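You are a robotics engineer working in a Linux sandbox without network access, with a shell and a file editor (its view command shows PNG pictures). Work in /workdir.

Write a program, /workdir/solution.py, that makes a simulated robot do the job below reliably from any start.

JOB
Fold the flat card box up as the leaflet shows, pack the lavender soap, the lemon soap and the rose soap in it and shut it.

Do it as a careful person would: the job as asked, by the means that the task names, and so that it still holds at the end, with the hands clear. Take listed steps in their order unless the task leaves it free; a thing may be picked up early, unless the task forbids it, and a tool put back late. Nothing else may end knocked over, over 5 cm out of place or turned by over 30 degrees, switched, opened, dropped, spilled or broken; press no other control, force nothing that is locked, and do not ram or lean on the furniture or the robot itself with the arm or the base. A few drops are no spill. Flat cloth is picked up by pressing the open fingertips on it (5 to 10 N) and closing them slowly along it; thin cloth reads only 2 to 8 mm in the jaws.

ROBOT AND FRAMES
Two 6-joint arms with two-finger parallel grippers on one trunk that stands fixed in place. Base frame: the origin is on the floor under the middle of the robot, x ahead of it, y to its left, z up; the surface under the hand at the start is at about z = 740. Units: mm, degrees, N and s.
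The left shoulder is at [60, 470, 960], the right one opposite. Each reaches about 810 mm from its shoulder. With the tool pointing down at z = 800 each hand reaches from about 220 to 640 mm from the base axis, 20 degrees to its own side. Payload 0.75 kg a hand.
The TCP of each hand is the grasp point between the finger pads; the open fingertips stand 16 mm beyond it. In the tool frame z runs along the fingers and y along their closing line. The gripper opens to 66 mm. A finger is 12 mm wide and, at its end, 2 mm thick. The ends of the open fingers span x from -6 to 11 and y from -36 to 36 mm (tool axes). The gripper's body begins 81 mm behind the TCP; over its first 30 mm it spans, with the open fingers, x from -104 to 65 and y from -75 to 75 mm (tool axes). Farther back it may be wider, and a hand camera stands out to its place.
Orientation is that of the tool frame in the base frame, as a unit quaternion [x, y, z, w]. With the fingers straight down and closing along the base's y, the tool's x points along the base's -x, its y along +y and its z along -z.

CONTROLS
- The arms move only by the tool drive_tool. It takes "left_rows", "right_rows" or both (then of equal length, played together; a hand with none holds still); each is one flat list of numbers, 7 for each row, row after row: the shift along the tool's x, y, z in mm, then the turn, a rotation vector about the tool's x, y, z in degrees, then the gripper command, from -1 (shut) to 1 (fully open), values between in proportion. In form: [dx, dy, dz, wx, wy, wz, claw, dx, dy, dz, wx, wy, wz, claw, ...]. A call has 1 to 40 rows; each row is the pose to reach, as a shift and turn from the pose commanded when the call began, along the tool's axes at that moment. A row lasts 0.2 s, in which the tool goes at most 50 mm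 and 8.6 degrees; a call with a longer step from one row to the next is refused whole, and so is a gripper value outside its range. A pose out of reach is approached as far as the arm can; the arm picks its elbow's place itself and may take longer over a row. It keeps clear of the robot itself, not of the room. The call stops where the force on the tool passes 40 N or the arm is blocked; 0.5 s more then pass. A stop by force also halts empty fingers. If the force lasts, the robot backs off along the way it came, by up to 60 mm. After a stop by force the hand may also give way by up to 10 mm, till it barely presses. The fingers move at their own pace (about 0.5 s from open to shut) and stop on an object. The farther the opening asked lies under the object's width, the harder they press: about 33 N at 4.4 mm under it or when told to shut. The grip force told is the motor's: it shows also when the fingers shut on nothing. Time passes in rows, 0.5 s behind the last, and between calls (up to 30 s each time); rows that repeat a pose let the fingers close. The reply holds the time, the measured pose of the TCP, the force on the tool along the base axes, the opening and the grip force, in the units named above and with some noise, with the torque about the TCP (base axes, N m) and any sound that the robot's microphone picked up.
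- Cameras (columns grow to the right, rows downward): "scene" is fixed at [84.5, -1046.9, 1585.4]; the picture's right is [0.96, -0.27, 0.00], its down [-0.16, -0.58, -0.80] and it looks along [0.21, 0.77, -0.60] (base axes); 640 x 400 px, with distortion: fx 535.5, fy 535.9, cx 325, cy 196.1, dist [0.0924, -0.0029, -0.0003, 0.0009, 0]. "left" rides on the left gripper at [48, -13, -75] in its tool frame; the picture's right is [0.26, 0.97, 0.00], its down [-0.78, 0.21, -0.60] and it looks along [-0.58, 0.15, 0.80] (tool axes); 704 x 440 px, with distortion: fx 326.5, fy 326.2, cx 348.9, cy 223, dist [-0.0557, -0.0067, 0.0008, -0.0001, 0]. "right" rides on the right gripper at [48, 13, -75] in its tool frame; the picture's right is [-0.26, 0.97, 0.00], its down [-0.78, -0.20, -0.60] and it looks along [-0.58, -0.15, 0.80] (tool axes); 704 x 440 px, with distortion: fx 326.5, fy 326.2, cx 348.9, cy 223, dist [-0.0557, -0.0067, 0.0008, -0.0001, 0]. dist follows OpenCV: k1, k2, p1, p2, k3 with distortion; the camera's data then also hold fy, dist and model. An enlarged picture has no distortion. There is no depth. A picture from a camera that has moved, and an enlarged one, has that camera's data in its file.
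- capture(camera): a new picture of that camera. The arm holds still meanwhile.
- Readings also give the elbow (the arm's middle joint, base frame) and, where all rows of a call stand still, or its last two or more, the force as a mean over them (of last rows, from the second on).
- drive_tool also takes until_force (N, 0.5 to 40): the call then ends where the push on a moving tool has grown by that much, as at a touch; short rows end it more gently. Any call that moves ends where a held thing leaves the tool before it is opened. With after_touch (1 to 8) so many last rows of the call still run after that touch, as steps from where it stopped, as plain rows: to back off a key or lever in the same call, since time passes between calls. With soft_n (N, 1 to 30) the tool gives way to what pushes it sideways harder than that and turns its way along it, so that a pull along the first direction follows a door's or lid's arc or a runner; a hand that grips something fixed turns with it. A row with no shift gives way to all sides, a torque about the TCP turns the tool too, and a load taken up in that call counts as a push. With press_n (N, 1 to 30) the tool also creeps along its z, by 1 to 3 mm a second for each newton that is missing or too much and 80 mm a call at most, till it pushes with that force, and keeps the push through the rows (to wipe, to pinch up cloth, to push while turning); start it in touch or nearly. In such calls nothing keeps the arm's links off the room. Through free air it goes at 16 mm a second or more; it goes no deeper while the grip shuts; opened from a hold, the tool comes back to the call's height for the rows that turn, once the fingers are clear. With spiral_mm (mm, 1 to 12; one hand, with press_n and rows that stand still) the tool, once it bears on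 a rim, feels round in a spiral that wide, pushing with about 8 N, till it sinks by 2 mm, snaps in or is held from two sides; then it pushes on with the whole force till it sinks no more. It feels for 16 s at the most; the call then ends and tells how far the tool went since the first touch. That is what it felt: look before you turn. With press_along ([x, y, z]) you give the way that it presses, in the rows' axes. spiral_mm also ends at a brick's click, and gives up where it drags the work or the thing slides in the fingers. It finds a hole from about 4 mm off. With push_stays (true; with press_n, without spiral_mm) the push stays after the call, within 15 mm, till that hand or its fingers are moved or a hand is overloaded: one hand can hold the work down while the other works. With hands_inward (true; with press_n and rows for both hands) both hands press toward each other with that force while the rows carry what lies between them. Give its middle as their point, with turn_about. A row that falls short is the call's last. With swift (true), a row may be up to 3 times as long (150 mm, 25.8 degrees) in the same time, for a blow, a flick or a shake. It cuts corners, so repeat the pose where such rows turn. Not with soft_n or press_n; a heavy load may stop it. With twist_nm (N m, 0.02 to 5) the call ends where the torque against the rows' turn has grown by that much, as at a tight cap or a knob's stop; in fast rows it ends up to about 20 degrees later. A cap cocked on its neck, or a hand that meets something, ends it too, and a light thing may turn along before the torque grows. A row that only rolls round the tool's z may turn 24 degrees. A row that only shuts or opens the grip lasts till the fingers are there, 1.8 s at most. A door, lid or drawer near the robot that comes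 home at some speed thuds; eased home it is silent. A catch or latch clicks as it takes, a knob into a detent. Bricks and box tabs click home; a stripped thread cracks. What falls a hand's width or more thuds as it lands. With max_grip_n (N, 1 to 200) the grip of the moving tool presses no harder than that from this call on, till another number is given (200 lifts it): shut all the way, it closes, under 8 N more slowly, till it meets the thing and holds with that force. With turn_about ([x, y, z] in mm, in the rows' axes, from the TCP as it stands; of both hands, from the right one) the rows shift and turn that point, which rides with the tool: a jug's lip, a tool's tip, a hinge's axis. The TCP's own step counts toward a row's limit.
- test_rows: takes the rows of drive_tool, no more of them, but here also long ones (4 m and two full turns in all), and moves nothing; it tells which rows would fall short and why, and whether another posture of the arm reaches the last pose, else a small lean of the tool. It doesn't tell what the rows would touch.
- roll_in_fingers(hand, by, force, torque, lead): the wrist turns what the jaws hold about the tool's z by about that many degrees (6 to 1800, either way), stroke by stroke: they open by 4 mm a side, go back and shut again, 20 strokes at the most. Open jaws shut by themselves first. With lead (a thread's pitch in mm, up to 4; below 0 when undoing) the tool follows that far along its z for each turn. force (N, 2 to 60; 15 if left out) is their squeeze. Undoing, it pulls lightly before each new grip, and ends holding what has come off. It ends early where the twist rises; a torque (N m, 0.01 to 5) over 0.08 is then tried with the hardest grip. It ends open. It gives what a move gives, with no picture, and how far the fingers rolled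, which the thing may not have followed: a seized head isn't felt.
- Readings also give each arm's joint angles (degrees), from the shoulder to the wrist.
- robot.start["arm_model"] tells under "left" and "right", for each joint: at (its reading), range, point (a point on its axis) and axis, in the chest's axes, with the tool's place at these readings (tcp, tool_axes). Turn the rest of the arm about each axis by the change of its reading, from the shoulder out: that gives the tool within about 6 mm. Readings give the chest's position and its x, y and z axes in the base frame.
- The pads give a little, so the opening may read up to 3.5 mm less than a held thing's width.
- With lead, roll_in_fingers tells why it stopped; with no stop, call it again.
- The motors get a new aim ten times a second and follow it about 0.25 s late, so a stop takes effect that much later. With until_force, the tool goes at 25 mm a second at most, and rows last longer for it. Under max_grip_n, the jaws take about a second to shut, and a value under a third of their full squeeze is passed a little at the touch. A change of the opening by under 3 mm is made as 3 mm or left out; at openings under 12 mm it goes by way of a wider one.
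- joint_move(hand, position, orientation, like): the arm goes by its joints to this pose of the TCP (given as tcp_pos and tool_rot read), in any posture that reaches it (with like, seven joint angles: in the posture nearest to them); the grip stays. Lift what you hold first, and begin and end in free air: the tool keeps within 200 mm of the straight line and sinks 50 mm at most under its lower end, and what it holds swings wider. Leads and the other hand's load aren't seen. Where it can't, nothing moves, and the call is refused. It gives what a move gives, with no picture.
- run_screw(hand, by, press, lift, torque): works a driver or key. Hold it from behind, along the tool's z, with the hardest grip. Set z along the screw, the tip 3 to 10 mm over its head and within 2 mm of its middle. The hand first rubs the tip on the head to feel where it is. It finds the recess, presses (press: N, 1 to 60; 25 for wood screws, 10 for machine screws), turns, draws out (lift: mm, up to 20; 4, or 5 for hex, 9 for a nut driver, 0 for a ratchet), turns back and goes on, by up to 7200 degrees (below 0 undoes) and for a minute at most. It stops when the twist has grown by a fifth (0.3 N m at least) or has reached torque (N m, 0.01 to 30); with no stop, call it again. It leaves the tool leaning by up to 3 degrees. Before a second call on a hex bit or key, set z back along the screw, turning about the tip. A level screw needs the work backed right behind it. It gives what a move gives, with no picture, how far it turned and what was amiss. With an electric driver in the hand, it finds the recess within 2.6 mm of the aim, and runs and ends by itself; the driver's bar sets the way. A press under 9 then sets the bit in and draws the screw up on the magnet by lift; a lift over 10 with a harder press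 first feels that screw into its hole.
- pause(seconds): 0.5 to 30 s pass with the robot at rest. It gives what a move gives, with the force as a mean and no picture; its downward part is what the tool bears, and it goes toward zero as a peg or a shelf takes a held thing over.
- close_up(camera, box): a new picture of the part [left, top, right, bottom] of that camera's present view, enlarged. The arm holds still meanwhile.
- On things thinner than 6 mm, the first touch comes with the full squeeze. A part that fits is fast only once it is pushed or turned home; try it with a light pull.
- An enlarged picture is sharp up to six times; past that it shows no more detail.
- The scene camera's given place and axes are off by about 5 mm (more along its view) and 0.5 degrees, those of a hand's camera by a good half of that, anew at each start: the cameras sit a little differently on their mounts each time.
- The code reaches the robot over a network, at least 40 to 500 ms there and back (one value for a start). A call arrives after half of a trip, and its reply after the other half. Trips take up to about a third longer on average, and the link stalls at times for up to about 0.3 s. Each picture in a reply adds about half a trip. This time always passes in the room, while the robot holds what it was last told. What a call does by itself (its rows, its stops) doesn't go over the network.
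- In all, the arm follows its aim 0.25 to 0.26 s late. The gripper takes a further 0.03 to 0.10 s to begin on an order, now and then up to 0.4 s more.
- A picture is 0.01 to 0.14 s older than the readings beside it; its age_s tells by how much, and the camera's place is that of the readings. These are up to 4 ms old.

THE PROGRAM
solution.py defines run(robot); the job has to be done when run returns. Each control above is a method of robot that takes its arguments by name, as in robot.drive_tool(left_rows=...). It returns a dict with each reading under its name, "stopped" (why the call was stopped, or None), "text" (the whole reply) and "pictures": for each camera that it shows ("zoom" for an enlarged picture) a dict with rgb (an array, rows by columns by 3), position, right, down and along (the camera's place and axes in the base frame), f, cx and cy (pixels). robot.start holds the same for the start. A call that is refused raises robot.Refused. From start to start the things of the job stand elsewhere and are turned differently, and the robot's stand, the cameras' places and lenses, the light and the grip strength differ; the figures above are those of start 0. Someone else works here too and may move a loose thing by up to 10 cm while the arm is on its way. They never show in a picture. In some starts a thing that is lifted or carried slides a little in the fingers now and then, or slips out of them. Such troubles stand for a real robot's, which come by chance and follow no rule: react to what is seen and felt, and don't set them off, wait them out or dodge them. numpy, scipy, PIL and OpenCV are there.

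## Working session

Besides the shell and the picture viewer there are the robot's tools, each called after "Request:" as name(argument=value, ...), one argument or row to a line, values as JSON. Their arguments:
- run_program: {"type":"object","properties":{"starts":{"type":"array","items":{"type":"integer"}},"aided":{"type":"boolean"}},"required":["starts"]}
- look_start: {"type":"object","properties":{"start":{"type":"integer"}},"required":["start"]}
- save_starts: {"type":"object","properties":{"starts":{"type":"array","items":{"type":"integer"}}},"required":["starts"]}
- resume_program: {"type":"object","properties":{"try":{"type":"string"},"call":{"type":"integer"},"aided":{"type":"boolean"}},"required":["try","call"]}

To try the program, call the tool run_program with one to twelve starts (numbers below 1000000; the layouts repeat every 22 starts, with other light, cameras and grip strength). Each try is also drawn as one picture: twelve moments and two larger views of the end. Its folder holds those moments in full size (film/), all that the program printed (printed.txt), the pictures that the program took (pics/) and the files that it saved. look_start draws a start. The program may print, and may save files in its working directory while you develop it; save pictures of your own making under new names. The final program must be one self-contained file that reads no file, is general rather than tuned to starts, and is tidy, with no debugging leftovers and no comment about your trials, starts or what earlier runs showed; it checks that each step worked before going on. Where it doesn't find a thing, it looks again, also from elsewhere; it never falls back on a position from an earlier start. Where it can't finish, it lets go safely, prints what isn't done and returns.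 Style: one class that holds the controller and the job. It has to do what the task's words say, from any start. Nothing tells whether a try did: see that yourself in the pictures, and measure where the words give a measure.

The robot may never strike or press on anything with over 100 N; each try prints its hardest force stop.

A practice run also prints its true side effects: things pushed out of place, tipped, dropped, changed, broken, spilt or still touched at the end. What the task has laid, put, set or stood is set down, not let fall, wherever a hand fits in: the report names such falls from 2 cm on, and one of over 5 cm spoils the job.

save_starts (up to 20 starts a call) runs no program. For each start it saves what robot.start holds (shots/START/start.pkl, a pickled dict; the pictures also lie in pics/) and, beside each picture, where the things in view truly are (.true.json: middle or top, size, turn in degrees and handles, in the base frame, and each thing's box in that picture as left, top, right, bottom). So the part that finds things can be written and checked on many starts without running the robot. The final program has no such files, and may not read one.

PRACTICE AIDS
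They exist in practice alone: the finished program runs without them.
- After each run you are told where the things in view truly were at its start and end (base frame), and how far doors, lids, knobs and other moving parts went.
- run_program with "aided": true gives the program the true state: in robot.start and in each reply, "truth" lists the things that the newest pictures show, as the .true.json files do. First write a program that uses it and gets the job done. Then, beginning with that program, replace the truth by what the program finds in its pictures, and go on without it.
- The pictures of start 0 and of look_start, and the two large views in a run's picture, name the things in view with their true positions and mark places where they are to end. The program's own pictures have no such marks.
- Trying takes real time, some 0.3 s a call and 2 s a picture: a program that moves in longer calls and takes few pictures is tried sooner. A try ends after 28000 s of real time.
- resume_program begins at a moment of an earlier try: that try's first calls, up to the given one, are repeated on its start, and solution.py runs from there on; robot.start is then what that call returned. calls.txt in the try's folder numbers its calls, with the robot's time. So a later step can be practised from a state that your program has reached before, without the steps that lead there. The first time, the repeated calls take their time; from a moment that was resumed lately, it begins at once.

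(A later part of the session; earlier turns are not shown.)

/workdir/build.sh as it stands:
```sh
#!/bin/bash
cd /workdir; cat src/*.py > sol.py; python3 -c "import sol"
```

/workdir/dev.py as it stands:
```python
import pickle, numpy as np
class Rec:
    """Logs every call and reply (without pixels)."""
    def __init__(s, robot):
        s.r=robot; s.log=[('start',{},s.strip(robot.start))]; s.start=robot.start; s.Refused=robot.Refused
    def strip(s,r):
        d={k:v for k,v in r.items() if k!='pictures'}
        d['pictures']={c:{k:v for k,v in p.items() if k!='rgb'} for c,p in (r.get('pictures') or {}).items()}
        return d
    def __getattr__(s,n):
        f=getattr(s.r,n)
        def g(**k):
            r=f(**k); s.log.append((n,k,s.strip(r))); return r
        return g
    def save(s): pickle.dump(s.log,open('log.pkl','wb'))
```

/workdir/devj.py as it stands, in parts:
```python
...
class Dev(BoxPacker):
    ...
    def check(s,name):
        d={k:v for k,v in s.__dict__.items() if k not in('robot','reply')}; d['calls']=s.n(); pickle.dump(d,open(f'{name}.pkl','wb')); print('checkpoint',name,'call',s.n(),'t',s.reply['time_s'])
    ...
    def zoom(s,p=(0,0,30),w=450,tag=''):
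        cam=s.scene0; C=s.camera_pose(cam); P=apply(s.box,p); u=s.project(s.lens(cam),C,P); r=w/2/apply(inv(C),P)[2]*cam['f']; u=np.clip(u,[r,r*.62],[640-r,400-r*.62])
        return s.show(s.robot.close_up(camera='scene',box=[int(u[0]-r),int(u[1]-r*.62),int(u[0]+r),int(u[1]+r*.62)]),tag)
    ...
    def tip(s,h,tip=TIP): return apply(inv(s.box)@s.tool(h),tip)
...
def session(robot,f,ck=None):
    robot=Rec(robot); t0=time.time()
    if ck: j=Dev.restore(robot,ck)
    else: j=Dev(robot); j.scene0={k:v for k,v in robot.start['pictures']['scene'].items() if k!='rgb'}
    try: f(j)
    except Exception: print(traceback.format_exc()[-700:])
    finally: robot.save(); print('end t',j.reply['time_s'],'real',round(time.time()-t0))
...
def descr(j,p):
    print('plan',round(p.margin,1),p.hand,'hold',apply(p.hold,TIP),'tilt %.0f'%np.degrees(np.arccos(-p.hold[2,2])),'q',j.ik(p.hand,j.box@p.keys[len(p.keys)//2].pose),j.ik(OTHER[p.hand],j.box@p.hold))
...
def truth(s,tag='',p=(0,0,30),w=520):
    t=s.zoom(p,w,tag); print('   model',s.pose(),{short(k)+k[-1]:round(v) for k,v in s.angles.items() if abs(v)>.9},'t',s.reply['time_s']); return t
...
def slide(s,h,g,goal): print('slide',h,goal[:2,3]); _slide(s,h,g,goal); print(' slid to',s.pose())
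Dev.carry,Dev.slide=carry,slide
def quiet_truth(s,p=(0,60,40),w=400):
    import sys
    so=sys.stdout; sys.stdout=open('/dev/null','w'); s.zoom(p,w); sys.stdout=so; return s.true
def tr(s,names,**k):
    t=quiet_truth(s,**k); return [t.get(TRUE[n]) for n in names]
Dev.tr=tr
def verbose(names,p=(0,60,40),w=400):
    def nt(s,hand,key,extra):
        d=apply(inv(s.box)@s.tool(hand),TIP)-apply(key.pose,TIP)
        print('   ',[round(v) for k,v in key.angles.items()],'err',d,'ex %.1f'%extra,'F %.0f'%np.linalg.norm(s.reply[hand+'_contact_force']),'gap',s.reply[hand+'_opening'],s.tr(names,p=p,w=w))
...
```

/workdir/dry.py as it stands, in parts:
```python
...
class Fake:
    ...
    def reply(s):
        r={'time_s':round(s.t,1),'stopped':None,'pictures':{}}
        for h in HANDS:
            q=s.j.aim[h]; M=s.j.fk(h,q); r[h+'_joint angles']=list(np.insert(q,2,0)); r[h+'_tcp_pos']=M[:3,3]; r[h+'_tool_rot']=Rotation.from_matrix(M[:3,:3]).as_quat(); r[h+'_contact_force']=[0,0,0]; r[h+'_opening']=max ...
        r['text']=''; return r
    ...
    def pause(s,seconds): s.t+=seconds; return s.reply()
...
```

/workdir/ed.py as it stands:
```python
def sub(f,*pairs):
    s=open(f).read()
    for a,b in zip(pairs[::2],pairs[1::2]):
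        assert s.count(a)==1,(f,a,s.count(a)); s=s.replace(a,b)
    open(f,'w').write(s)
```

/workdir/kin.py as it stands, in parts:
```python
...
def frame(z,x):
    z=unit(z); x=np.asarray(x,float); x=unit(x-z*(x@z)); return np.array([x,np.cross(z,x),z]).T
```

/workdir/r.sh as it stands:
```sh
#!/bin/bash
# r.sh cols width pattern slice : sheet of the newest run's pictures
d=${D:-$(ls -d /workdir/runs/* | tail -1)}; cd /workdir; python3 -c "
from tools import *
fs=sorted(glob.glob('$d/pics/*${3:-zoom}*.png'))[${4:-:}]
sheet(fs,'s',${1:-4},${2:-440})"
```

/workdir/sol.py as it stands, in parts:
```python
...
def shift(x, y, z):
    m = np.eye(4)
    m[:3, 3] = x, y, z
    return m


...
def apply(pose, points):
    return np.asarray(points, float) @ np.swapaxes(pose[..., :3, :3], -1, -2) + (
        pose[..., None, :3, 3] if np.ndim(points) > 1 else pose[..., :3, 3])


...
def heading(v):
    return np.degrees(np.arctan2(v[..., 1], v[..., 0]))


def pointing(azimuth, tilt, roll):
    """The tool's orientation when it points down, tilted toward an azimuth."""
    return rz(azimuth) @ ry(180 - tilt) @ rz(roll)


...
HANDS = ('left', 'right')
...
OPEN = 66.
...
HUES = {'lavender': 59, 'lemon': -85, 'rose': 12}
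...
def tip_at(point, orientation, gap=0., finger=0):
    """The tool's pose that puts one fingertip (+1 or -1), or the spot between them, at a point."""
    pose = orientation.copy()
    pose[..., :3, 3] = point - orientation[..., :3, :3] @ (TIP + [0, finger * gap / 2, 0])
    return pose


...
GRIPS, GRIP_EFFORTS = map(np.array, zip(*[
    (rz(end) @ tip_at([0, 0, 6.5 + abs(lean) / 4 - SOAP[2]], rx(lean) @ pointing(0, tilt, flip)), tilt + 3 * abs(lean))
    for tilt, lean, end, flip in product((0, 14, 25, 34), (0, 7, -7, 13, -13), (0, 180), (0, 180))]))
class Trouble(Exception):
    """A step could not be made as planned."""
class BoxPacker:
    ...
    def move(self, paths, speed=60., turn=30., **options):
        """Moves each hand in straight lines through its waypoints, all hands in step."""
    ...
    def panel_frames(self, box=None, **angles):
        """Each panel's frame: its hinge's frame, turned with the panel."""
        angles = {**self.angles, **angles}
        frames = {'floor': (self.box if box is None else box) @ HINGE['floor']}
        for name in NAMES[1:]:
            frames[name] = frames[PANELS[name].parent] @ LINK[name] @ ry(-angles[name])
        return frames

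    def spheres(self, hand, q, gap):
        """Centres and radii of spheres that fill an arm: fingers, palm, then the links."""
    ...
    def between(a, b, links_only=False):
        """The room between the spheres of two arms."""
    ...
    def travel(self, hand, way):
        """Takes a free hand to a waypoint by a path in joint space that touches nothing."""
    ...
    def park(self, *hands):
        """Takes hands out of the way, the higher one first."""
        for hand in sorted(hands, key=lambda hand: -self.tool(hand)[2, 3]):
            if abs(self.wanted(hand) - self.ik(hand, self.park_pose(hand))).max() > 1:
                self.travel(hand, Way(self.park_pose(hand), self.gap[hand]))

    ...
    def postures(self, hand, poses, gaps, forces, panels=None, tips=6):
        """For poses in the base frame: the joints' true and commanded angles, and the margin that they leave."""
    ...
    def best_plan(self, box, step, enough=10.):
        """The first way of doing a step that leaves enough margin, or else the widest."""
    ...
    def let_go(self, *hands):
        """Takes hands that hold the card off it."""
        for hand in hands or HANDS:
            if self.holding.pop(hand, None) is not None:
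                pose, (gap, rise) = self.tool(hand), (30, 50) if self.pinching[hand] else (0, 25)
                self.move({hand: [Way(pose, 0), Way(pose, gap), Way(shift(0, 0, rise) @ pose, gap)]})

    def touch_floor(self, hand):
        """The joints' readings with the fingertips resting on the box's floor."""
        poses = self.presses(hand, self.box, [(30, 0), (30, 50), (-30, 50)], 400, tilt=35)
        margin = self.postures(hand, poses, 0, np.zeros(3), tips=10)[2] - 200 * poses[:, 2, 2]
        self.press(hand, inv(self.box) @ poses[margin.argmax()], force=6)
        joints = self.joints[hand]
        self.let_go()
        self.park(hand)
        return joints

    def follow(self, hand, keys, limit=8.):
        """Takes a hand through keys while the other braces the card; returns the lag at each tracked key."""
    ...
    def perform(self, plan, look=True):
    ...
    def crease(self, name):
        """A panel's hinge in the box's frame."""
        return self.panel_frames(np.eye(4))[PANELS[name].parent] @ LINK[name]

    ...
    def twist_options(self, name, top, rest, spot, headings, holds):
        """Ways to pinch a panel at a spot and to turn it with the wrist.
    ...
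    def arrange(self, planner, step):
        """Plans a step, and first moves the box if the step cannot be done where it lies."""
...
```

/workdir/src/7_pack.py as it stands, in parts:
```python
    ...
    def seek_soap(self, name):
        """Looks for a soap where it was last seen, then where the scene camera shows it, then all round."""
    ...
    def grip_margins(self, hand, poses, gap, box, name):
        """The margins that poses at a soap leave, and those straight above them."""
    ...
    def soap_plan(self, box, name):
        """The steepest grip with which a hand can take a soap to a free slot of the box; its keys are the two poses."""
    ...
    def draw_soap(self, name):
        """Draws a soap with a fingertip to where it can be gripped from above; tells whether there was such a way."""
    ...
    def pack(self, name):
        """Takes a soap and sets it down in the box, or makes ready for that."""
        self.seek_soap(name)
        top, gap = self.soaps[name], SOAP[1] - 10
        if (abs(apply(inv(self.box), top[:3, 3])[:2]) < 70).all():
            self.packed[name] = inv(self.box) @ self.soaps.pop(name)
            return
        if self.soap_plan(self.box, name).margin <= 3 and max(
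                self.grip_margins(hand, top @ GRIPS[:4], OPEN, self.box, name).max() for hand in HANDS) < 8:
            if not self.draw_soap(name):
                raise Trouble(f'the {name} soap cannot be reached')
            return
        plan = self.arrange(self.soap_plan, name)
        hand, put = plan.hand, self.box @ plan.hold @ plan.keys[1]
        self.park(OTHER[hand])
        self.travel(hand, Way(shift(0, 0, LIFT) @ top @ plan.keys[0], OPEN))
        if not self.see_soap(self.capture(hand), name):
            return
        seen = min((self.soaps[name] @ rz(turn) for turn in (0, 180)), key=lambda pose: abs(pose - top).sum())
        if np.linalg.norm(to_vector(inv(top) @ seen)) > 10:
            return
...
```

```bash
cd /workdir && export OMP_NUM_THREADS=1 OPENBLAS_NUM_THREADS=1 && python3 - <<'E'
from ed import sub
sub('src/7_pack.py','''        if self.soap_plan(self.box, name).margin <= 3 and max(
                self.grip_margins(hand, top @ GRIPS[:4], OPEN, self.box, name).max() for hand in HANDS) < 8:
            if not self.draw_soap(name):
                raise Trouble(f'the {name} soap cannot be reached')
            return
''','''        steep = max(self.grip_margins(hand, top @ GRIPS[:4], OPEN, self.box, name).max() for hand in HANDS)
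        if steep < 8 and self.soap_plan(self.box, name).margin <= 3 and self.draw_soap(name):
            return
''','''        self.seek_soap(name)
        top, gap''','''        self.let_go()
        self.seek_soap(name)
        top, gap''')
sub('devj.py','Dev.carry,Dev.slide=carry,slide','''Dev.carry,Dev.slide=carry,slide
_drag=Dev.drag
def drag(s,h,hold,w,f): r=_drag(s,h,hold,w,f); print('drag',h,w,'->',r,'tilt %.0f'%np.degrees(np.arccos(-hold[2,2]))); return r
Dev.drag=drag
def soaps(s,p=(60,150,30),w=700):
    import sys
    so=sys.stdout; sys.stdout=open('/dev/null','w'); t=s.zoom(p,w); sys.stdout=so
    print('   true',{k.split()[0]:(v['centre'],v['yaw'],v.get('tilt')) for k,v in t.items() if 'soap' in k},'\\n   seen',{k:np.r_[v[:3,3],heading(v[:3,0])] for k,v in {**s.soaps,**{k:s.box@v for k,v in s.packed.items()}}.items()},'t',s.reply['time_s'])
Dev.soaps_truth=soaps''')
E
cat > solution.py <<'E'
import sys; sys.path.insert(0,'/workdir')
from feas import *
def job(j):
    for n in HUES:
        for k in range(4):
            try: j.pack(n)
            except Trouble as e: print('trouble',e)
            print(n,k); j.soaps_truth()
            if n in j.packed: break
    j.park('left'); j.truth(); j.check('soaps')
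def run(robot): session(robot,job,'056_start1/flap')
E
./build.sh
```

```text
(no output)
```

Request:
resume_program(
  try="056_start1",
  call=393,
  aided=true,
)

```text
start 1: the program ran to its end; ended at 1144 s after 63 calls; force stops 0; side effects: none; picture: runs/057_start1/film.png
truly, at the start (base frame, mm): flat card box middle [339.0, -127.0, 741.0], turned 135.0 degrees; lavender soap middle [496.0, 158.0, 761.0], turned -131.0 degrees; flat card box inside top [338.0, -129.0, 743.0], turned 135.0 degrees; lemon soap middle [553.0, 102.0, 761.0], turned -136.0 degrees; rose soap middle [610.0, 46.0, 761.0], turned -130.0 degrees; flat card box left side middle [421.0, -209.0, 741.0], turned to 0.0 degrees (shut 90.0, open 0.0); flat card box left back ear middle [336.0, -294.0, 741.0], turned to 0.0 degrees (shut 90.0, open 0.0); flat card box left front ear middle [507.0, -123.0, 741.0], turned to -0.0 degrees (shut 90.0, open 0.0); flat card box back wall middle [254.0, -213.0, 741.0], turned to -0.0 degrees (shut 90.0, open 0.0); flat card box right front ear middle [344.0, 41.0, 741.0], turned to -0.0 degrees (shut 90.0, open 0.0); flat card box front wall middle [425.0, -42.0, 741.0], turned to -0.0 degrees (shut 90.0, open 0.0); card box leaflet middle [556.0, -477.0, 873.0], turned -126.0 degrees; flat card box left lid wing middle [245.0, -372.0, 741.0], turned to 0.0 degrees (shut 90.0, open 0.0); flat card box wall top middle [444.0, -23.0, 741.0], turned to -0.0 degrees (shut 90.0, open 0.0); flat card box inner wall middle [463.0, -4.0, 741.0], turned to 0.0 degrees (shut 90.0, open 0.0); flat card box right side middle [257.0, -46.0, 741.0], turned to 0.0 degrees (shut 90.0, open 0.0)
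truly, at the end (base frame, mm): flat card box middle [390.0, -19.0, 741.0], turned 171.0 degrees; lavender soap middle [342.0, -58.0, 754.0], turned -99.0 degrees; flat card box inside top [389.0, -20.0, 743.0], turned 171.0 degrees; lemon soap middle [413.0, -68.0, 754.0], turned -99.0 degrees; rose soap middle [395.0, 19.0, 754.0], turned 170.0 degrees; flat card box lid flap middle [340.0, -323.0, 842.0], turned to 80.6 degrees (shut 90.0, open 0.0); card box leaflet middle [556.0, -477.0, 873.0], turned -126.0 degrees; flat card box left lid wing middle [442.0, -254.0, 807.0], turned to 83.4 degrees (shut 90.0, open 0.0); flat card box lid middle [353.0, -244.0, 789.0], turned to 5.3 degrees (shut 90.0, open 0.0); flat card box right lid wing middle [267.0, -225.0, 807.0], turned to 88.0 degrees (shut 90.0, open 0.0); flat card box back wall middle [370.0, -137.0, 748.0], turned to 16.4 degrees (shut 90.0, open 0.0); flat card box left back ear middle [438.0, -122.0, 765.0], turned to 88.5 degrees (shut 90.0, open 0.0)
truly, parts that move: flat card box left side turns from 90 (shut) to 0 (open) degrees: 0 at the start, 0 to 90 on the way, 89.9 at the end; flat card box left back ear turns from 90 (shut) to 0 (open) degrees: 0 at the start, 0 to 88.8 on the way, 88.5 at the end; flat card box left front ear turns from 90 (shut) to 0 (open) degrees: -0 at the start, -0 to 89.7 on the way, 89.6 at the end; flat card box back wall turns from 90 (shut) to 0 (open) degrees: -0 at the start, -0 to 36 on the way, 16.4 at the end; flat card box right front ear turns from 90 (shut) to 0 (open) degrees: -0 at the start, -0 to -0 on the way, -0 at the end; flat card box front wall turns from 90 (shut) to 0 (open) degrees: -0 at the start, -0 to 90.1 on the way, 89.4 at the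 end; flat card box left lid wing turns from 90 (shut) to 0 (open) degrees: 0 at the start, 0 to 142.6 on the way, 83.4 at the end; flat card box wall top turns from 90 (shut) to 0 (open) degrees: -0 at the start, -0 to 83.2 on the way, 82.7 at the end
 {'lavender': ([342.0, -58.0, 754.0], -99.0, 0), 'lemon': ([553.0, 102.0, 761.0], -136.0, 0), 'rose': ([610.0, 47.0, 761.0], -130.0, 0)} 
   seen {'lemon': array([551.7, 103.8, 774.5,  39. ]), 'rose': array([604.9,  46.7, 774.5,  54. ]), 'lavender': array([345.6, -55.4, 767.5,  80.9])} t 1033.8
drag left [-62.   65.3   0. ] -> [-61.7  63.5  -0. ] tilt 12
lemon 0
   true {'lavender': ([342.0, -58.0, 754.0], -99.0, 0), 'lemon': ([492.0, 166.0, 761.0], -136.0, 0), 'rose': ([610.0, 47.0, 761.0], -130.0, 0), 'soap': ([553.0, 102.0, 745.0], -134.0, 0)} 
   seen {'rose': array([607.6,  47.4, 774.5,  47. ]), 'lemon': array([489.8, 168.4, 774.5,  43.5]), 'lavender': array([345.6, -55.4, 767.5,  80.9])} t 1050.5
lemon 1
   true {'lavender': ([342.0, -58.0, 754.0], -99.0, 0), 'lemon': ([492.0, 166.0, 761.0], -136.0, 0), 'rose': ([610.0, 47.0, 761.0], -130.0, 0), 'soap': ([553.0, 102.0, 745.0], -134.0, 0)} 
   seen {'rose': array([607.7,  46.4, 774.5,  47.5]), 'lemon': array([487.8, 169.4, 774.5,  44.5]), 'lavender': array([345.6, -55.4, 767.5,  80.9])} t 1059.2
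lemon 2
   true {'lavender': ([342.0, -58.0, 754.0], -99.0, 0), 'lemon': ([413.0, -68.0, 754.0], -99.0, 0), 'rose': ([610.0, 47.0, 761.0], -130.0, 0)} 
   seen {'rose': array([601.1,  49. , 774.5,  51. ]), 'lavender': array([345.6, -55.4, 767.5,  80.9]), 'lemon': array([414.7, -66.5, 767.5,  80.9])} t 1085.9
drag left [-102.7   87.7    0. ] -> [-103.3   87.1    0. ] tilt 30
rose 0
   true {'lavender': ([342.0, -58.0, 754.0], -99.0, 0), 'lemon': ([413.0, -68.0, 754.0], -99.0, 0), 'rose': ([509.0, 134.0, 761.0], -130.0, 0), 'soap': ([553.0, 103.0, 745.0], -134.0, 0)} 
   seen {'rose': array([504.9, 137.8, 774.5,  49.5]), 'lavender': array([345.6, -55.4, 767.5,  80.9]), 'lemon': array([414.7, -66.5, 767.5,  80.9])} t 1106.0
rose 1
   true {'lavender': ([342.0, -58.0, 754.0], -99.0, 0), 'lemon': ([413.0, -68.0, 754.0], -99.0, 0), 'rose': ([395.0, 19.0, 754.0], 170.0, 0), 'soap': ([551.0, 104.0, 745.0], -134.0, 0)} 
   seen {'lavender': array([345.6, -55.4, 767.5,  80.9]), 'lemon': array([414.7, -66.5, 767.5,  80.9]), 'rose': array([392.8,  18. , 767.5,  -9.1])} t 1136.2
  truth  [390.0, -19.0, 741.0] 171.0 0 {'lf': 81, 'llw': 83, 'l': 5, 'rlw': 88, 'bw': 16, 'lbe': 88}
   model [387.4 -15.5 742.5  -9.1] {'s+': 90, 's-': 90, 'fe+': 90, 'fe-': 90, 'be+': 89, 'be-': 86, 'fwl': 90, 'wtp': 83, 'iwl': 97, 'bwl': 16, 'ld': 5, 'w+': 83, 'w-': 88, 'fp': 81} t 1143.4
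checkpoint soaps call 456 t 1143.4
end t 1143.4 real 345
```

```bash
cd /workdir; ls runs/057_start1/pics | grep png; ./r.sh 4 470 '' :
```

```text
456_zoom.png
460_scene.png
462_left.png
464_left.png
472_zoom.png
474_left.png
480_zoom.png
482_left.png
485_left.png
486_zoom.png
488_left.png
490_left.png
498_zoom.png
500_left.png
506_zoom.png
508_left.png
511_left.png
519_zoom.png
521_zoom.png
```

View /workdir/v/s.png

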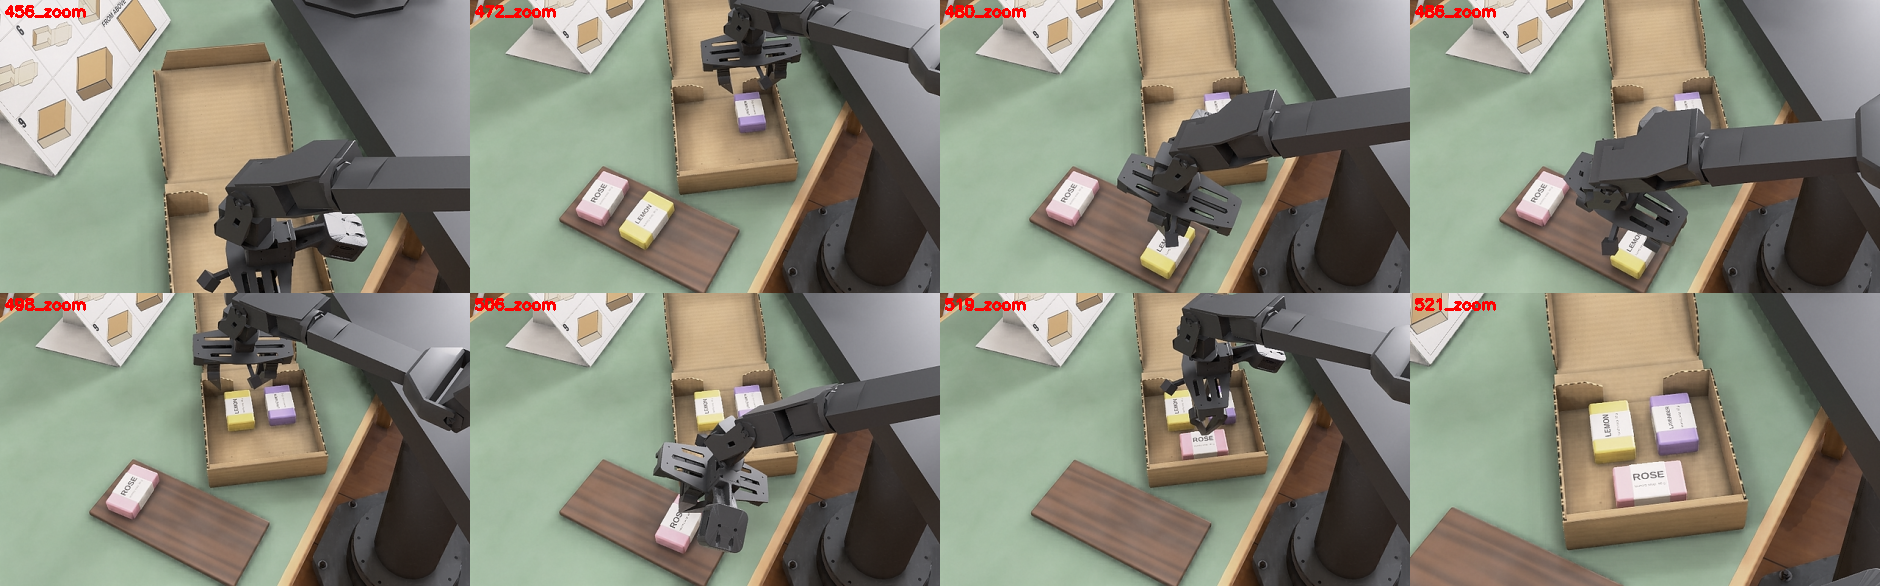

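```bash
cd /workdir && export OMP_NUM_THREADS=1 OPENBLAS_NUM_THREADS=1 && cat > exp_shut.py <<'E'
from feas import *
def lid_frame(j,slope):
    w0=j.angles['back wall']; s0=w0+j.angles['lid']
    wall=min(90,w0+.77*(slope-s0)); ang={'back wall':wall,'lid':slope-wall}
    return j.panel_frames(np.eye(4),**ang),ang
def maker(j,along,sway,flip):
    hinge=j.crease('back wall')
    def key(slope,radius,lean,fold=0.,push=0.,speed=50.,tracked=False,panel=None):
        fr,ang=lid_frame(j,slope); frame=fr['lid']
        return Key(tip_at(apply(frame,[radius,along,-CARD/2]),hinge@rx(sway)@pointing(180,lean,flip)),0,frame[:3,:3]@[-push,0,fold],speed,ang if panel is None else lid_frame(j,panel)[1],frame[:3,2] if tracked else None)
    return key
def options(j):
    now=j.angles['back wall']+j.angles['lid']; out=[]
    for sway,along,flip in product((0,20,-20,35,-35),(0,30,-30),(90,-90)):
        key=maker(j,along,sway,flip)
        keys=[key(now+4,235,45,panel=now),key(now-7,205,45,panel=now),key(now-7,176,45,panel=now),
              *[key(s,r,45,f,1,50.,True) for s,r,f in ((max(now+10,45),170,.7),(70,166,1.5),(88,158,2),(104,145,2.5),(120,130,3))]]
        later=[key(s,r,l,f,0,30.,True) for s,r,l,f in ((132,124,42,3.2),(144,120,38,3.4),(155,120,34,3.5),(163,120,30,3.6),(167.5,120,30,4))]
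        out.append((keys,later,key))
    return out
def guide(j,hand,box,other_q):
    fr=j.panel_frames(np.eye(4),**{'back wall':90,'lid':77.5,'flap':98}); best=(0,None)
    for lean,sway,along,flip in product((45,55,35),(0,20,-20),(0,30,-30),(90,-90,0,180)):
        pose=tip_at(apply(fr['flap'],[26,along,-CARD/2]),j.crease('front wall')@rx(sway)@pointing(180,lean,flip))
        poses=box@np.array([pose,shift(0,35,10)@pose]); q,c,m=j.postures(hand,poses,0,box[:3,:3]@[0,-8,0],{n:box@f for n,f in fr.items()},10)
        if m.min()>0:
            m=min(m.min(),10,j.between(j.spheres(hand,q[0],0)[0],j.spheres(OTHER[hand],other_q,0)[0]))
            if m>best[0]: best=m,pose,(lean,sway,along,flip)
    return best
ALL=['back wall','lid','wing+','wing-','flap','side+','side-']
def st(j,tag):
    t=j.zoom((0,20,60),420,tag); print('     tips',j.tip('right'),j.tip('left'),'F',*[np.array(j.reply[h+'_contact_force'])@j.box[:3,:3] for h in ('right','left')])
def plan(j):
    o=options(j); ok=[]
    for keys,later,key in o:
        m=j.postures('right',j.box@np.array([k.pose for k in later+[key(180,120,30)]]),0,j.box[:3,:3]@[0,0,-10],None,6)[2].min()
        if m>5: ok.append((keys,later,key))
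    print(len(ok),'options')
    p=j.best_plan(j.box,Step([(k,None) for k,_,_ in ok],LID)); descr(j,p)
    later,key=[(l,k) for ks,l,k in ok if ks is p.keys][0]
    g=guide(j,'left',j.box,j.ik('right',j.box@later[-1].pose)); print('guide',g[0],g[2])
    return p,later,key,g[1]
E
cat > solution.py <<'E'
import sys; sys.path.insert(0,'/workdir')
from exp_shut import *
def job(j):
    p,later,key,g=plan(j)
    Dev.note=lambda s,h,k,e: st(s,'%s err %s ex %.1f'%([round(v) for v in k.angles.values()],s.tip(h)-apply(k.pose,TIP),e)) if k.track is not None else None
    j.perform(p)
    j.angles.update(p.keys[-1].angles)
    j.let_go('left'); st(j,'released')
    j.travel('left',Way(j.box@shift(0,35,10)@g,0))
    j.follow('right',later); j.angles.update(later[-1].angles)
    j.check('landed')
    R=j.box[:3,:3]
    def both(slope,fold,back,dy,dz,f,tag):
        k=key(slope,120,30,fold)
        j.move({'right':[Way(j.box@k.pose,0,R@(k.force+[0,back,0]))],'left':[Way(j.box@shift(0,dy,dz)@g,0,R@[0,-f,0])]},speed=20); st(j,tag)
    both(168,5,0,12,0,0,'near')
    both(168,5,2,4,0,3,'push3')
    both(169,6,4,0,0,6,'push6')
    both(171,7,5,0,-6,8,'push8')
    both(174,9,0,25,0,0,'away')
    both(180,12,0,35,0,0,'down')
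    both(180,20,0,35,0,0,'hard')
    both(178,0,0,35,0,0,'soft')
    both(150,0,0,35,0,0,'off')
    j.robot.pause(seconds=10); st(j,'10 s')
def run(robot): session(robot,job,'057_start1/soaps')
E
python3 dry.py | grep -v tips
```

```text
18 options
plan 10.0 right hold [ 0.  93.1 19.5] tilt 0 q [ 23.9  -0.9 125.4  58.4  44.1  -6.9] [  49.    46.1   73.4    0.4   60.3 -140.3]
guide 10 (45, 0, 0, 90)
end t 63.2 real 1
```

Request:
resume_program(
  try="057_start1",
  call=456,
  aided=true,
)

```text
start 1: the program ran to its end; ended at 1210 s after 26 calls; force stops 1, the hardest at 40 N; side effects: soap box lid is still touched; picture: runs/058_start1/film.png
truly, at the start (base frame, mm): flat card box middle [339.0, -127.0, 741.0], turned 135.0 degrees; lavender soap middle [496.0, 158.0, 761.0], turned -131.0 degrees; flat card box inside top [338.0, -129.0, 743.0], turned 135.0 degrees; lemon soap middle [553.0, 102.0, 761.0], turned -136.0 degrees; rose soap middle [610.0, 46.0, 761.0], turned -130.0 degrees; flat card box left side middle [421.0, -209.0, 741.0], turned to 0.0 degrees (shut 90.0, open 0.0); flat card box left back ear middle [336.0, -294.0, 741.0], turned to 0.0 degrees (shut 90.0, open 0.0); flat card box left front ear middle [507.0, -123.0, 741.0], turned to -0.0 degrees (shut 90.0, open 0.0); flat card box back wall middle [254.0, -213.0, 741.0], turned to -0.0 degrees (shut 90.0, open 0.0); flat card box right front ear middle [344.0, 41.0, 741.0], turned to -0.0 degrees (shut 90.0, open 0.0); flat card box front wall middle [425.0, -42.0, 741.0], turned to -0.0 degrees (shut 90.0, open 0.0); card box leaflet middle [556.0, -477.0, 873.0], turned -126.0 degrees; flat card box left lid wing middle [245.0, -372.0, 741.0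], turned to 0.0 degrees (shut 90.0, open 0.0); flat card box wall top middle [444.0, -23.0, 741.0], turned to -0.0 degrees (shut 90.0, open 0.0); flat card box inner wall middle [463.0, -4.0, 741.0], turned to 0.0 degrees (shut 90.0, open 0.0); flat card box right side middle [257.0, -46.0, 741.0], turned to 0.0 degrees (shut 90.0, open 0.0)
truly, at the end (base frame, mm): flat card box middle [406.0, 27.0, 741.0], turned 169.0 degrees; lavender soap middle [357.0, -14.0, 754.0], turned -101.0 degrees; flat card box inside top [406.0, 25.0, 743.0], turned 169.0 degrees; lemon soap middle [428.0, -29.0, 754.0], turned -101.0 degrees; rose soap middle [412.0, 60.0, 754.0], turned 168.0 degrees; flat card box lid middle [400.0, -7.0, 858.0], turned to 41.5 degrees (shut 90.0, open 0.0); flat card box wall top middle [424.0, 119.0, 790.0], turned to 82.8 degrees (shut 90.0, open 0.0); flat card box inner wall middle [423.0, 115.0, 767.0], turned to 96.2 degrees (shut 90.0, open 0.0); flat card box front wall middle [425.0, 122.0, 766.0], turned to 89.5 degrees (shut 90.0, open 0.0); flat card box lid flap middle [414.0, 69.0, 915.0], turned to 80.3 degrees (shut 90.0, open 0.0); flat card box left lid wing middle [492.0, -9.0, 848.0], turned to 76.6 degrees (shut 90.0, open 0.0); flat card box right lid wing middle [317.0, 25.0, 847.0], turned to 87.9 degrees (shut 90.0, open 0.0); flat card box right side middle [317.0, 44.0, 766.0], turned to 90.3 degrees (shut 90.0, open 0.0); flat card box back wall middle [388.0, -68.0, 766.0], turned to 90.6 degrees (shut 90.0, open 0.0); flat card box left back ear middle [453.0, -76.0, 766.0], turned to 91.9 degrees (shut 90.0, open 0.0); flat card box left side middle [497.0, 9.0, 766.0], turned to 88.6 degrees (shut 90.0, open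 0.0)
truly, parts that move: flat card box left side turns from 90 (shut) to 0 (open) degrees: 0 at the start, 0 to 89.9 on the way, 88.6 at the end; flat card box left back ear turns from 90 (shut) to 0 (open) degrees: 0 at the start, 0 to 94.9 on the way, 91.9 at the end; flat card box left front ear turns from 90 (shut) to 0 (open) degrees: -0 at the start, -0 to -0 on the way, -0 at the end; flat card box back wall turns from 90 (shut) to 0 (open) degrees: -0 at the start, -0 to 90.8 on the way, 90.6 at the end; flat card box right front ear turns from 90 (shut) to 0 (open) degrees: -0 at the start, -0 to 89.6 on the way, 89.6 at the end; flat card box front wall turns from 90 (shut) to 0 (open) degrees: -0 at the start, -0 to 89.9 on the way, 89.5 at the end; flat card box left lid wing turns from 90 (shut) to 0 (open) degrees: 0 at the start, 0 to 83.4 on the way, 76.6 at the end; flat card box wall top turns from 90 (shut) to 0 (open) degrees: -0 at the start, -0 to 83.4 on the way, 82.8 at the end
 20.4]
  truth [80, 24] err [-1.9  0.2 -3.5] ex -1.2 [390.0, -17.0, 741.0] 171.0 0 {'iw': 97, 'fw': 90, 'wt': 83, 'lf': 80, 'l': 15, 'llw': 83, 'rlw': 88, 'rs': 90, 'ls': 90, 'bw': 87}
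     tips [ -1.9 -71.4 186.7] [-1.4 93.6 18.1] F [-4.6 -7.9 -0.1] [-3.8  6.1 21.5]
  truth [90, 30] err [-0.6 -0.8 -1.9] ex -1.5 [390.0, -17.0, 741.0] 171.0 0 {'iw': 97, 'fw': 90, 'wt': 83, 'l': 30, 'lf': 80, 'llw': 83, 'rlw': 88, 'rs': 90, 'ls': 90, 'bw': 90}
     tips [ -0.6 -33.6 161.4] [-1.4 93.6 18. ] F [-4.5 -6.7  2. ] [ 2.4 -0.7 21.6]
  truth released [390.0, -17.0, 741.0] 171.0 0 {'wt': 83, 'l': 30, 'iw': 96, 'fw': 89, 'lf': 80, 'llw': 83, 'rlw': 88, 'rs': 90, 'ls': 90, 'bw': 90, 'lbe': 90}
     tips [ -0.7 -32.2 160.7] [-1.8 93.7 67.7] F [-1.8 -4.1  2.5] [ 1.6 -0.5 -4.8]
  truth [90, 42] err [-1.3  0.3 -1.1] ex -0.9 [390.0, -17.0, 741.0] 171.0 0 {'l': 41, 'wt': 83, 'fw': 89, 'lf': 80, 'iw': 96, 'llw': 83, 'rlw': 88, 'bw': 90, 'lbe': 90, 'ls': 90, 'rbe': 90}
     tips [ -1.3 -14.3 142.1] [ -0.  120.8  73.2] F [ -6.3 -10.8   3.2] [ 6.1 -2.5 -5.4]
  truth [90, 54] err [ 3.5  4.6 17.1] ex 7.8 [397.0, 1.0, 741.0] 170.0 0 {'l': 42, 'wt': 83, 'fw': 89, 'iw': 96, 'lf': 80, 'llw': 78, 'rlw': 88, 'bw': 91, 'rs': 90, 'lbe': 94, 'ls': 88}
     tips [  3.5   4.3 138.8] [  0.1 121.1  73.5] F [ -5.2 -12.3  14.4] [ 6.4 -3.5 -3.1]
  truth [90, 65] err [ 7.7  8.1 33.3] ex 8.0 [404.0, 18.0, 741.0] 169.0 0 {'l': 42, 'wt': 83, 'iw': 96, 'fw': 89, 'lf': 80, 'llw': 77, 'rlw': 88, 'rs': 90, 'bw': 91, 'lbe': 95, 'ls': 88}
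     tips [  7.7  19.7 135.4] [  0.2 121.6  73.8] F [ -6.5 -18.6  28. ] [ 6.  -2.  -3.6]
  ! 1209.3 stopped in row 3 (right hand): the force on the tool passed its limit at 40 N (the readings are from after the stop); the commanded pose is now the measured one {}
 File "/workdir/sol.py", line 891, in follow
    self.move({hand: pending, other: braces} if braces else {hand: pending}, key.speed, max_grip_n=key.squeeze)
    ~~~~~~~~~^^^^^^^^^^^^^^^^^^^^^^^^^^^^^^^^^^^^^^^^^^^^^^^^^^^^^^^^^^^^^^^^^^^^^^^^^^^^^^^^^^^^^^^^^^^^^^^^^^
  File "/workdir/sol.py", line 334, in move
    self.play(rows, **options)
    ~~~~~~~~~^^^^^^^^^^^^^^^^^
  File "/workdir/sol.py", line 351, in play
    goals = self.drive(goals, options)
  File "/workdir/sol.py", line 375, in drive
    raise Trouble(why)
sol.Trouble: stopped in row 3 (right hand): the force on the tool passed its limit at 40 N (the readings are from after the stop); the commanded pose is now the measured one

end t 1209.3 real 213
```

```bash
cd /workdir && head -14 runs/058_start1/printed.txt | cut -c1-250; ./r.sh 3 620 zoom -9:
```

```text
18 options
plan 10.0 right hold [ 0.  93.1 19.5] tilt 0 q [ 23.9  -0.9 125.4  58.4  44.1  -6.9] [  49.    46.1   73.4    0.4   60.3 -140.3]
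guide 10 (45, 0, 0, 90)
  truth [34, 11] err [-0.9 -0.   1.9] ex -0.7 [390.0, -17.0, 741.0] 171.0 0 {'iw': 97, 'fw': 90, 'wt': 83, 'lf': 80, 'l': 8, 'rs': 90, 'llw': 83, 'ls': 90, 'rlw': 88, 'rbe': 86}
     tips [  -0.9 -257.9  149.8] [-1.2 93.5 18.1] F [-1.  -1.9 -5.5] [-2.9  4.9 19.9]
  truth [53, 17] err [-0.5 -1.1 -3.2] ex 0.4 [390.0, -17.0, 741.0] 171.0 0 {'iw': 97, 'fw': 90, 'wt': 83, 'lf': 80, 'l': 12, 'llw': 83, 'rlw': 88, 'rs': 90, 'ls': 90, 'rbe': 88}
     tips [  -0.5 -184.7  192.7] [-1.3 93.5 18.1] F [-5.7 -5.6 -0.6] [-2.1  3.1 21. ]
  truth [67, 21] err [-2.   1.3 -3.9] ex -0.3 [390.0, -17.0, 741.0] 171.0 0 {'iw': 97, 'fw': 90, 'wt': 83, 'lf': 80, 'l': 14, 'llw': 83, 'rlw': 88, 'rs': 90, 'ls': 90, 'bw': 73}
     tips [  -2.  -121.   200.2] [-1.3 93.6 18.1] F [-5.3 -6.9 -0.7] [-1.4  3.9 20.4]
  truth [80, 24] err [-1.9  0.2 -3.5] ex -1.2 [390.0, -17.0, 741.0] 171.0 0 {'iw': 97, 'fw': 90, 'wt': 83, 'lf': 80, 'l': 15, 'llw': 83, 'rlw': 88, 'rs': 90, 'ls': 90, 'bw': 87}
     tips [ -1.9 -71.4 186.7] [-1.4 93.6 18.1] F [-4.6 -7.9 -0.1] [-3.8  6.1 21.5]
  truth [90, 30] err [-0.6 -0.8 -1.9] ex -1.5 [390.0, -17.0, 741.0] 171.0 0 {'iw': 97, 'fw': 90, 'wt': 83, 'l': 30, 'lf': 80, 'llw': 83, 'rlw': 88, 'rs': 90, 'ls': 90, 'bw': 90}
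     tips [ -0.6 -33.6 161.4] [-1.4 93.6 18. ] F [-4.5 -6.7  2. ] [ 2.4 -0.7 21.6]
  truth released [390.0, -17.0, 741.0] 171.0 0 {'wt': 83, 'l': 30, 'iw': 96, 'fw': 89, 'lf': 80, 'llw': 83, 'rlw': 88, 'rs': 90, 'ls': 90, 'bw': 90, 'lbe': 90}
```

View /workdir/v/s.png

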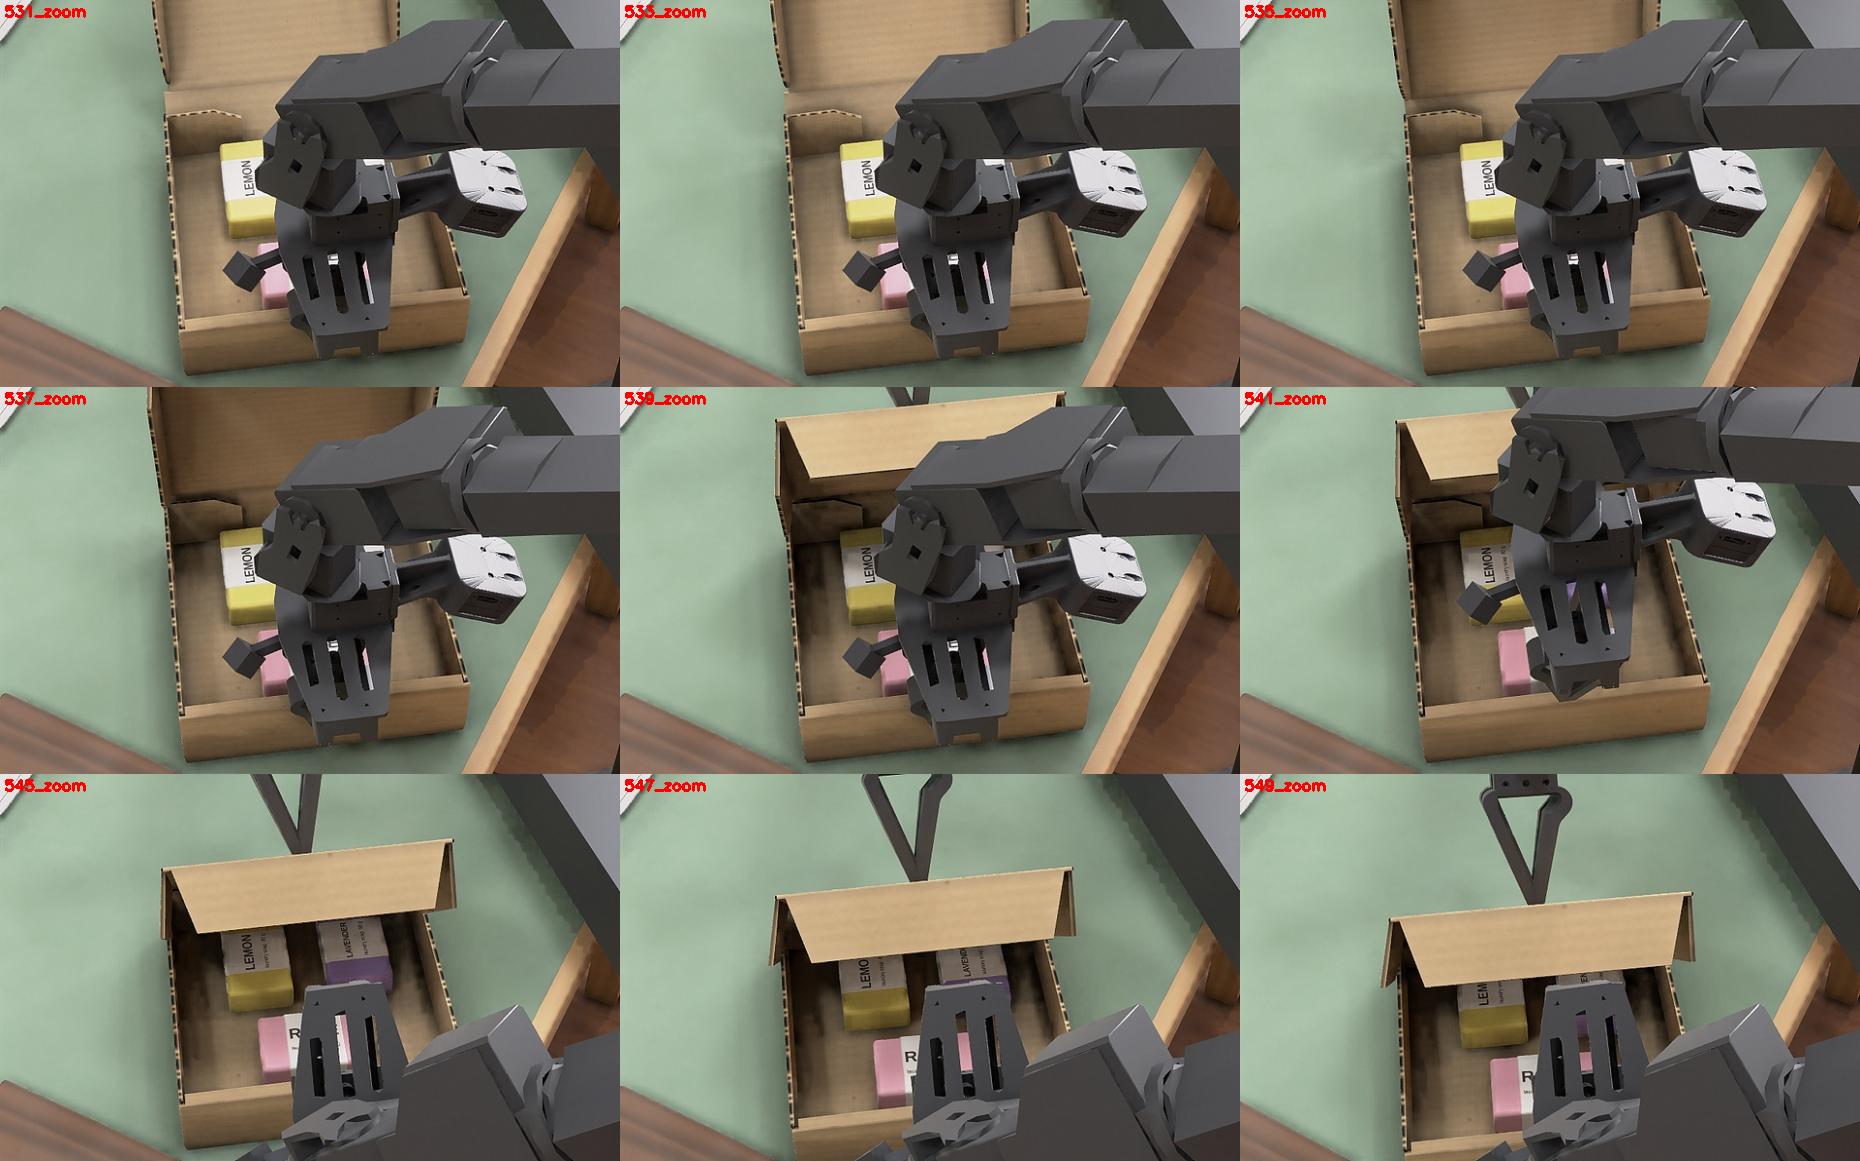

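```bash
cd /workdir && export OMP_NUM_THREADS=1 OPENBLAS_NUM_THREADS=1; python3 - <<'E'
from ed import sub
sub('solution.py','''    p,later,key,g=plan(j)
''','''    j.angles['wing+']=83
    n='wing+'; p=j.arrange(j.best_plan,Step(j.twist_options(n,{n:156},{n:91},(24,54),(62,72,52,40),None),[n,'flap','lid'])); descr(j,p); j.perform(p); j.angles[n]=91; j.truth()
    j.check('wing')
    p,later,key,g=plan(j)
''')
E
python3 dry.py | grep -v tips
```

```text
plan 10.0 right hold [ 0.  93.1 19.5] tilt 0 q [  6.8  15.4 141.  112.2  39.2 -33. ] [  49.    46.1   73.4    0.4   60.3 -140.3]
   model [387.4 -15.5 742.5  -9.1] {'s+': 90, 's-': 90, 'fe+': 90, 'fe-': 90, 'be+': 89, 'be-': 86, 'fwl': 90, 'wtp': 83, 'iwl': 97, 'bwl': 16, 'ld': 5, 'w+': 91, 'w-': 88, 'fp': 81} t 28.0
18 options
plan 10.0 right hold [ 0.  93.1 19.5] tilt 0 q [ 23.9  -0.9 125.4  58.4  44.1  -6.9] [  49.    46.1   73.4    0.4   60.3 -140.3]
guide 10 (45, 0, 0, 90)
end t 84.2 real 1
```

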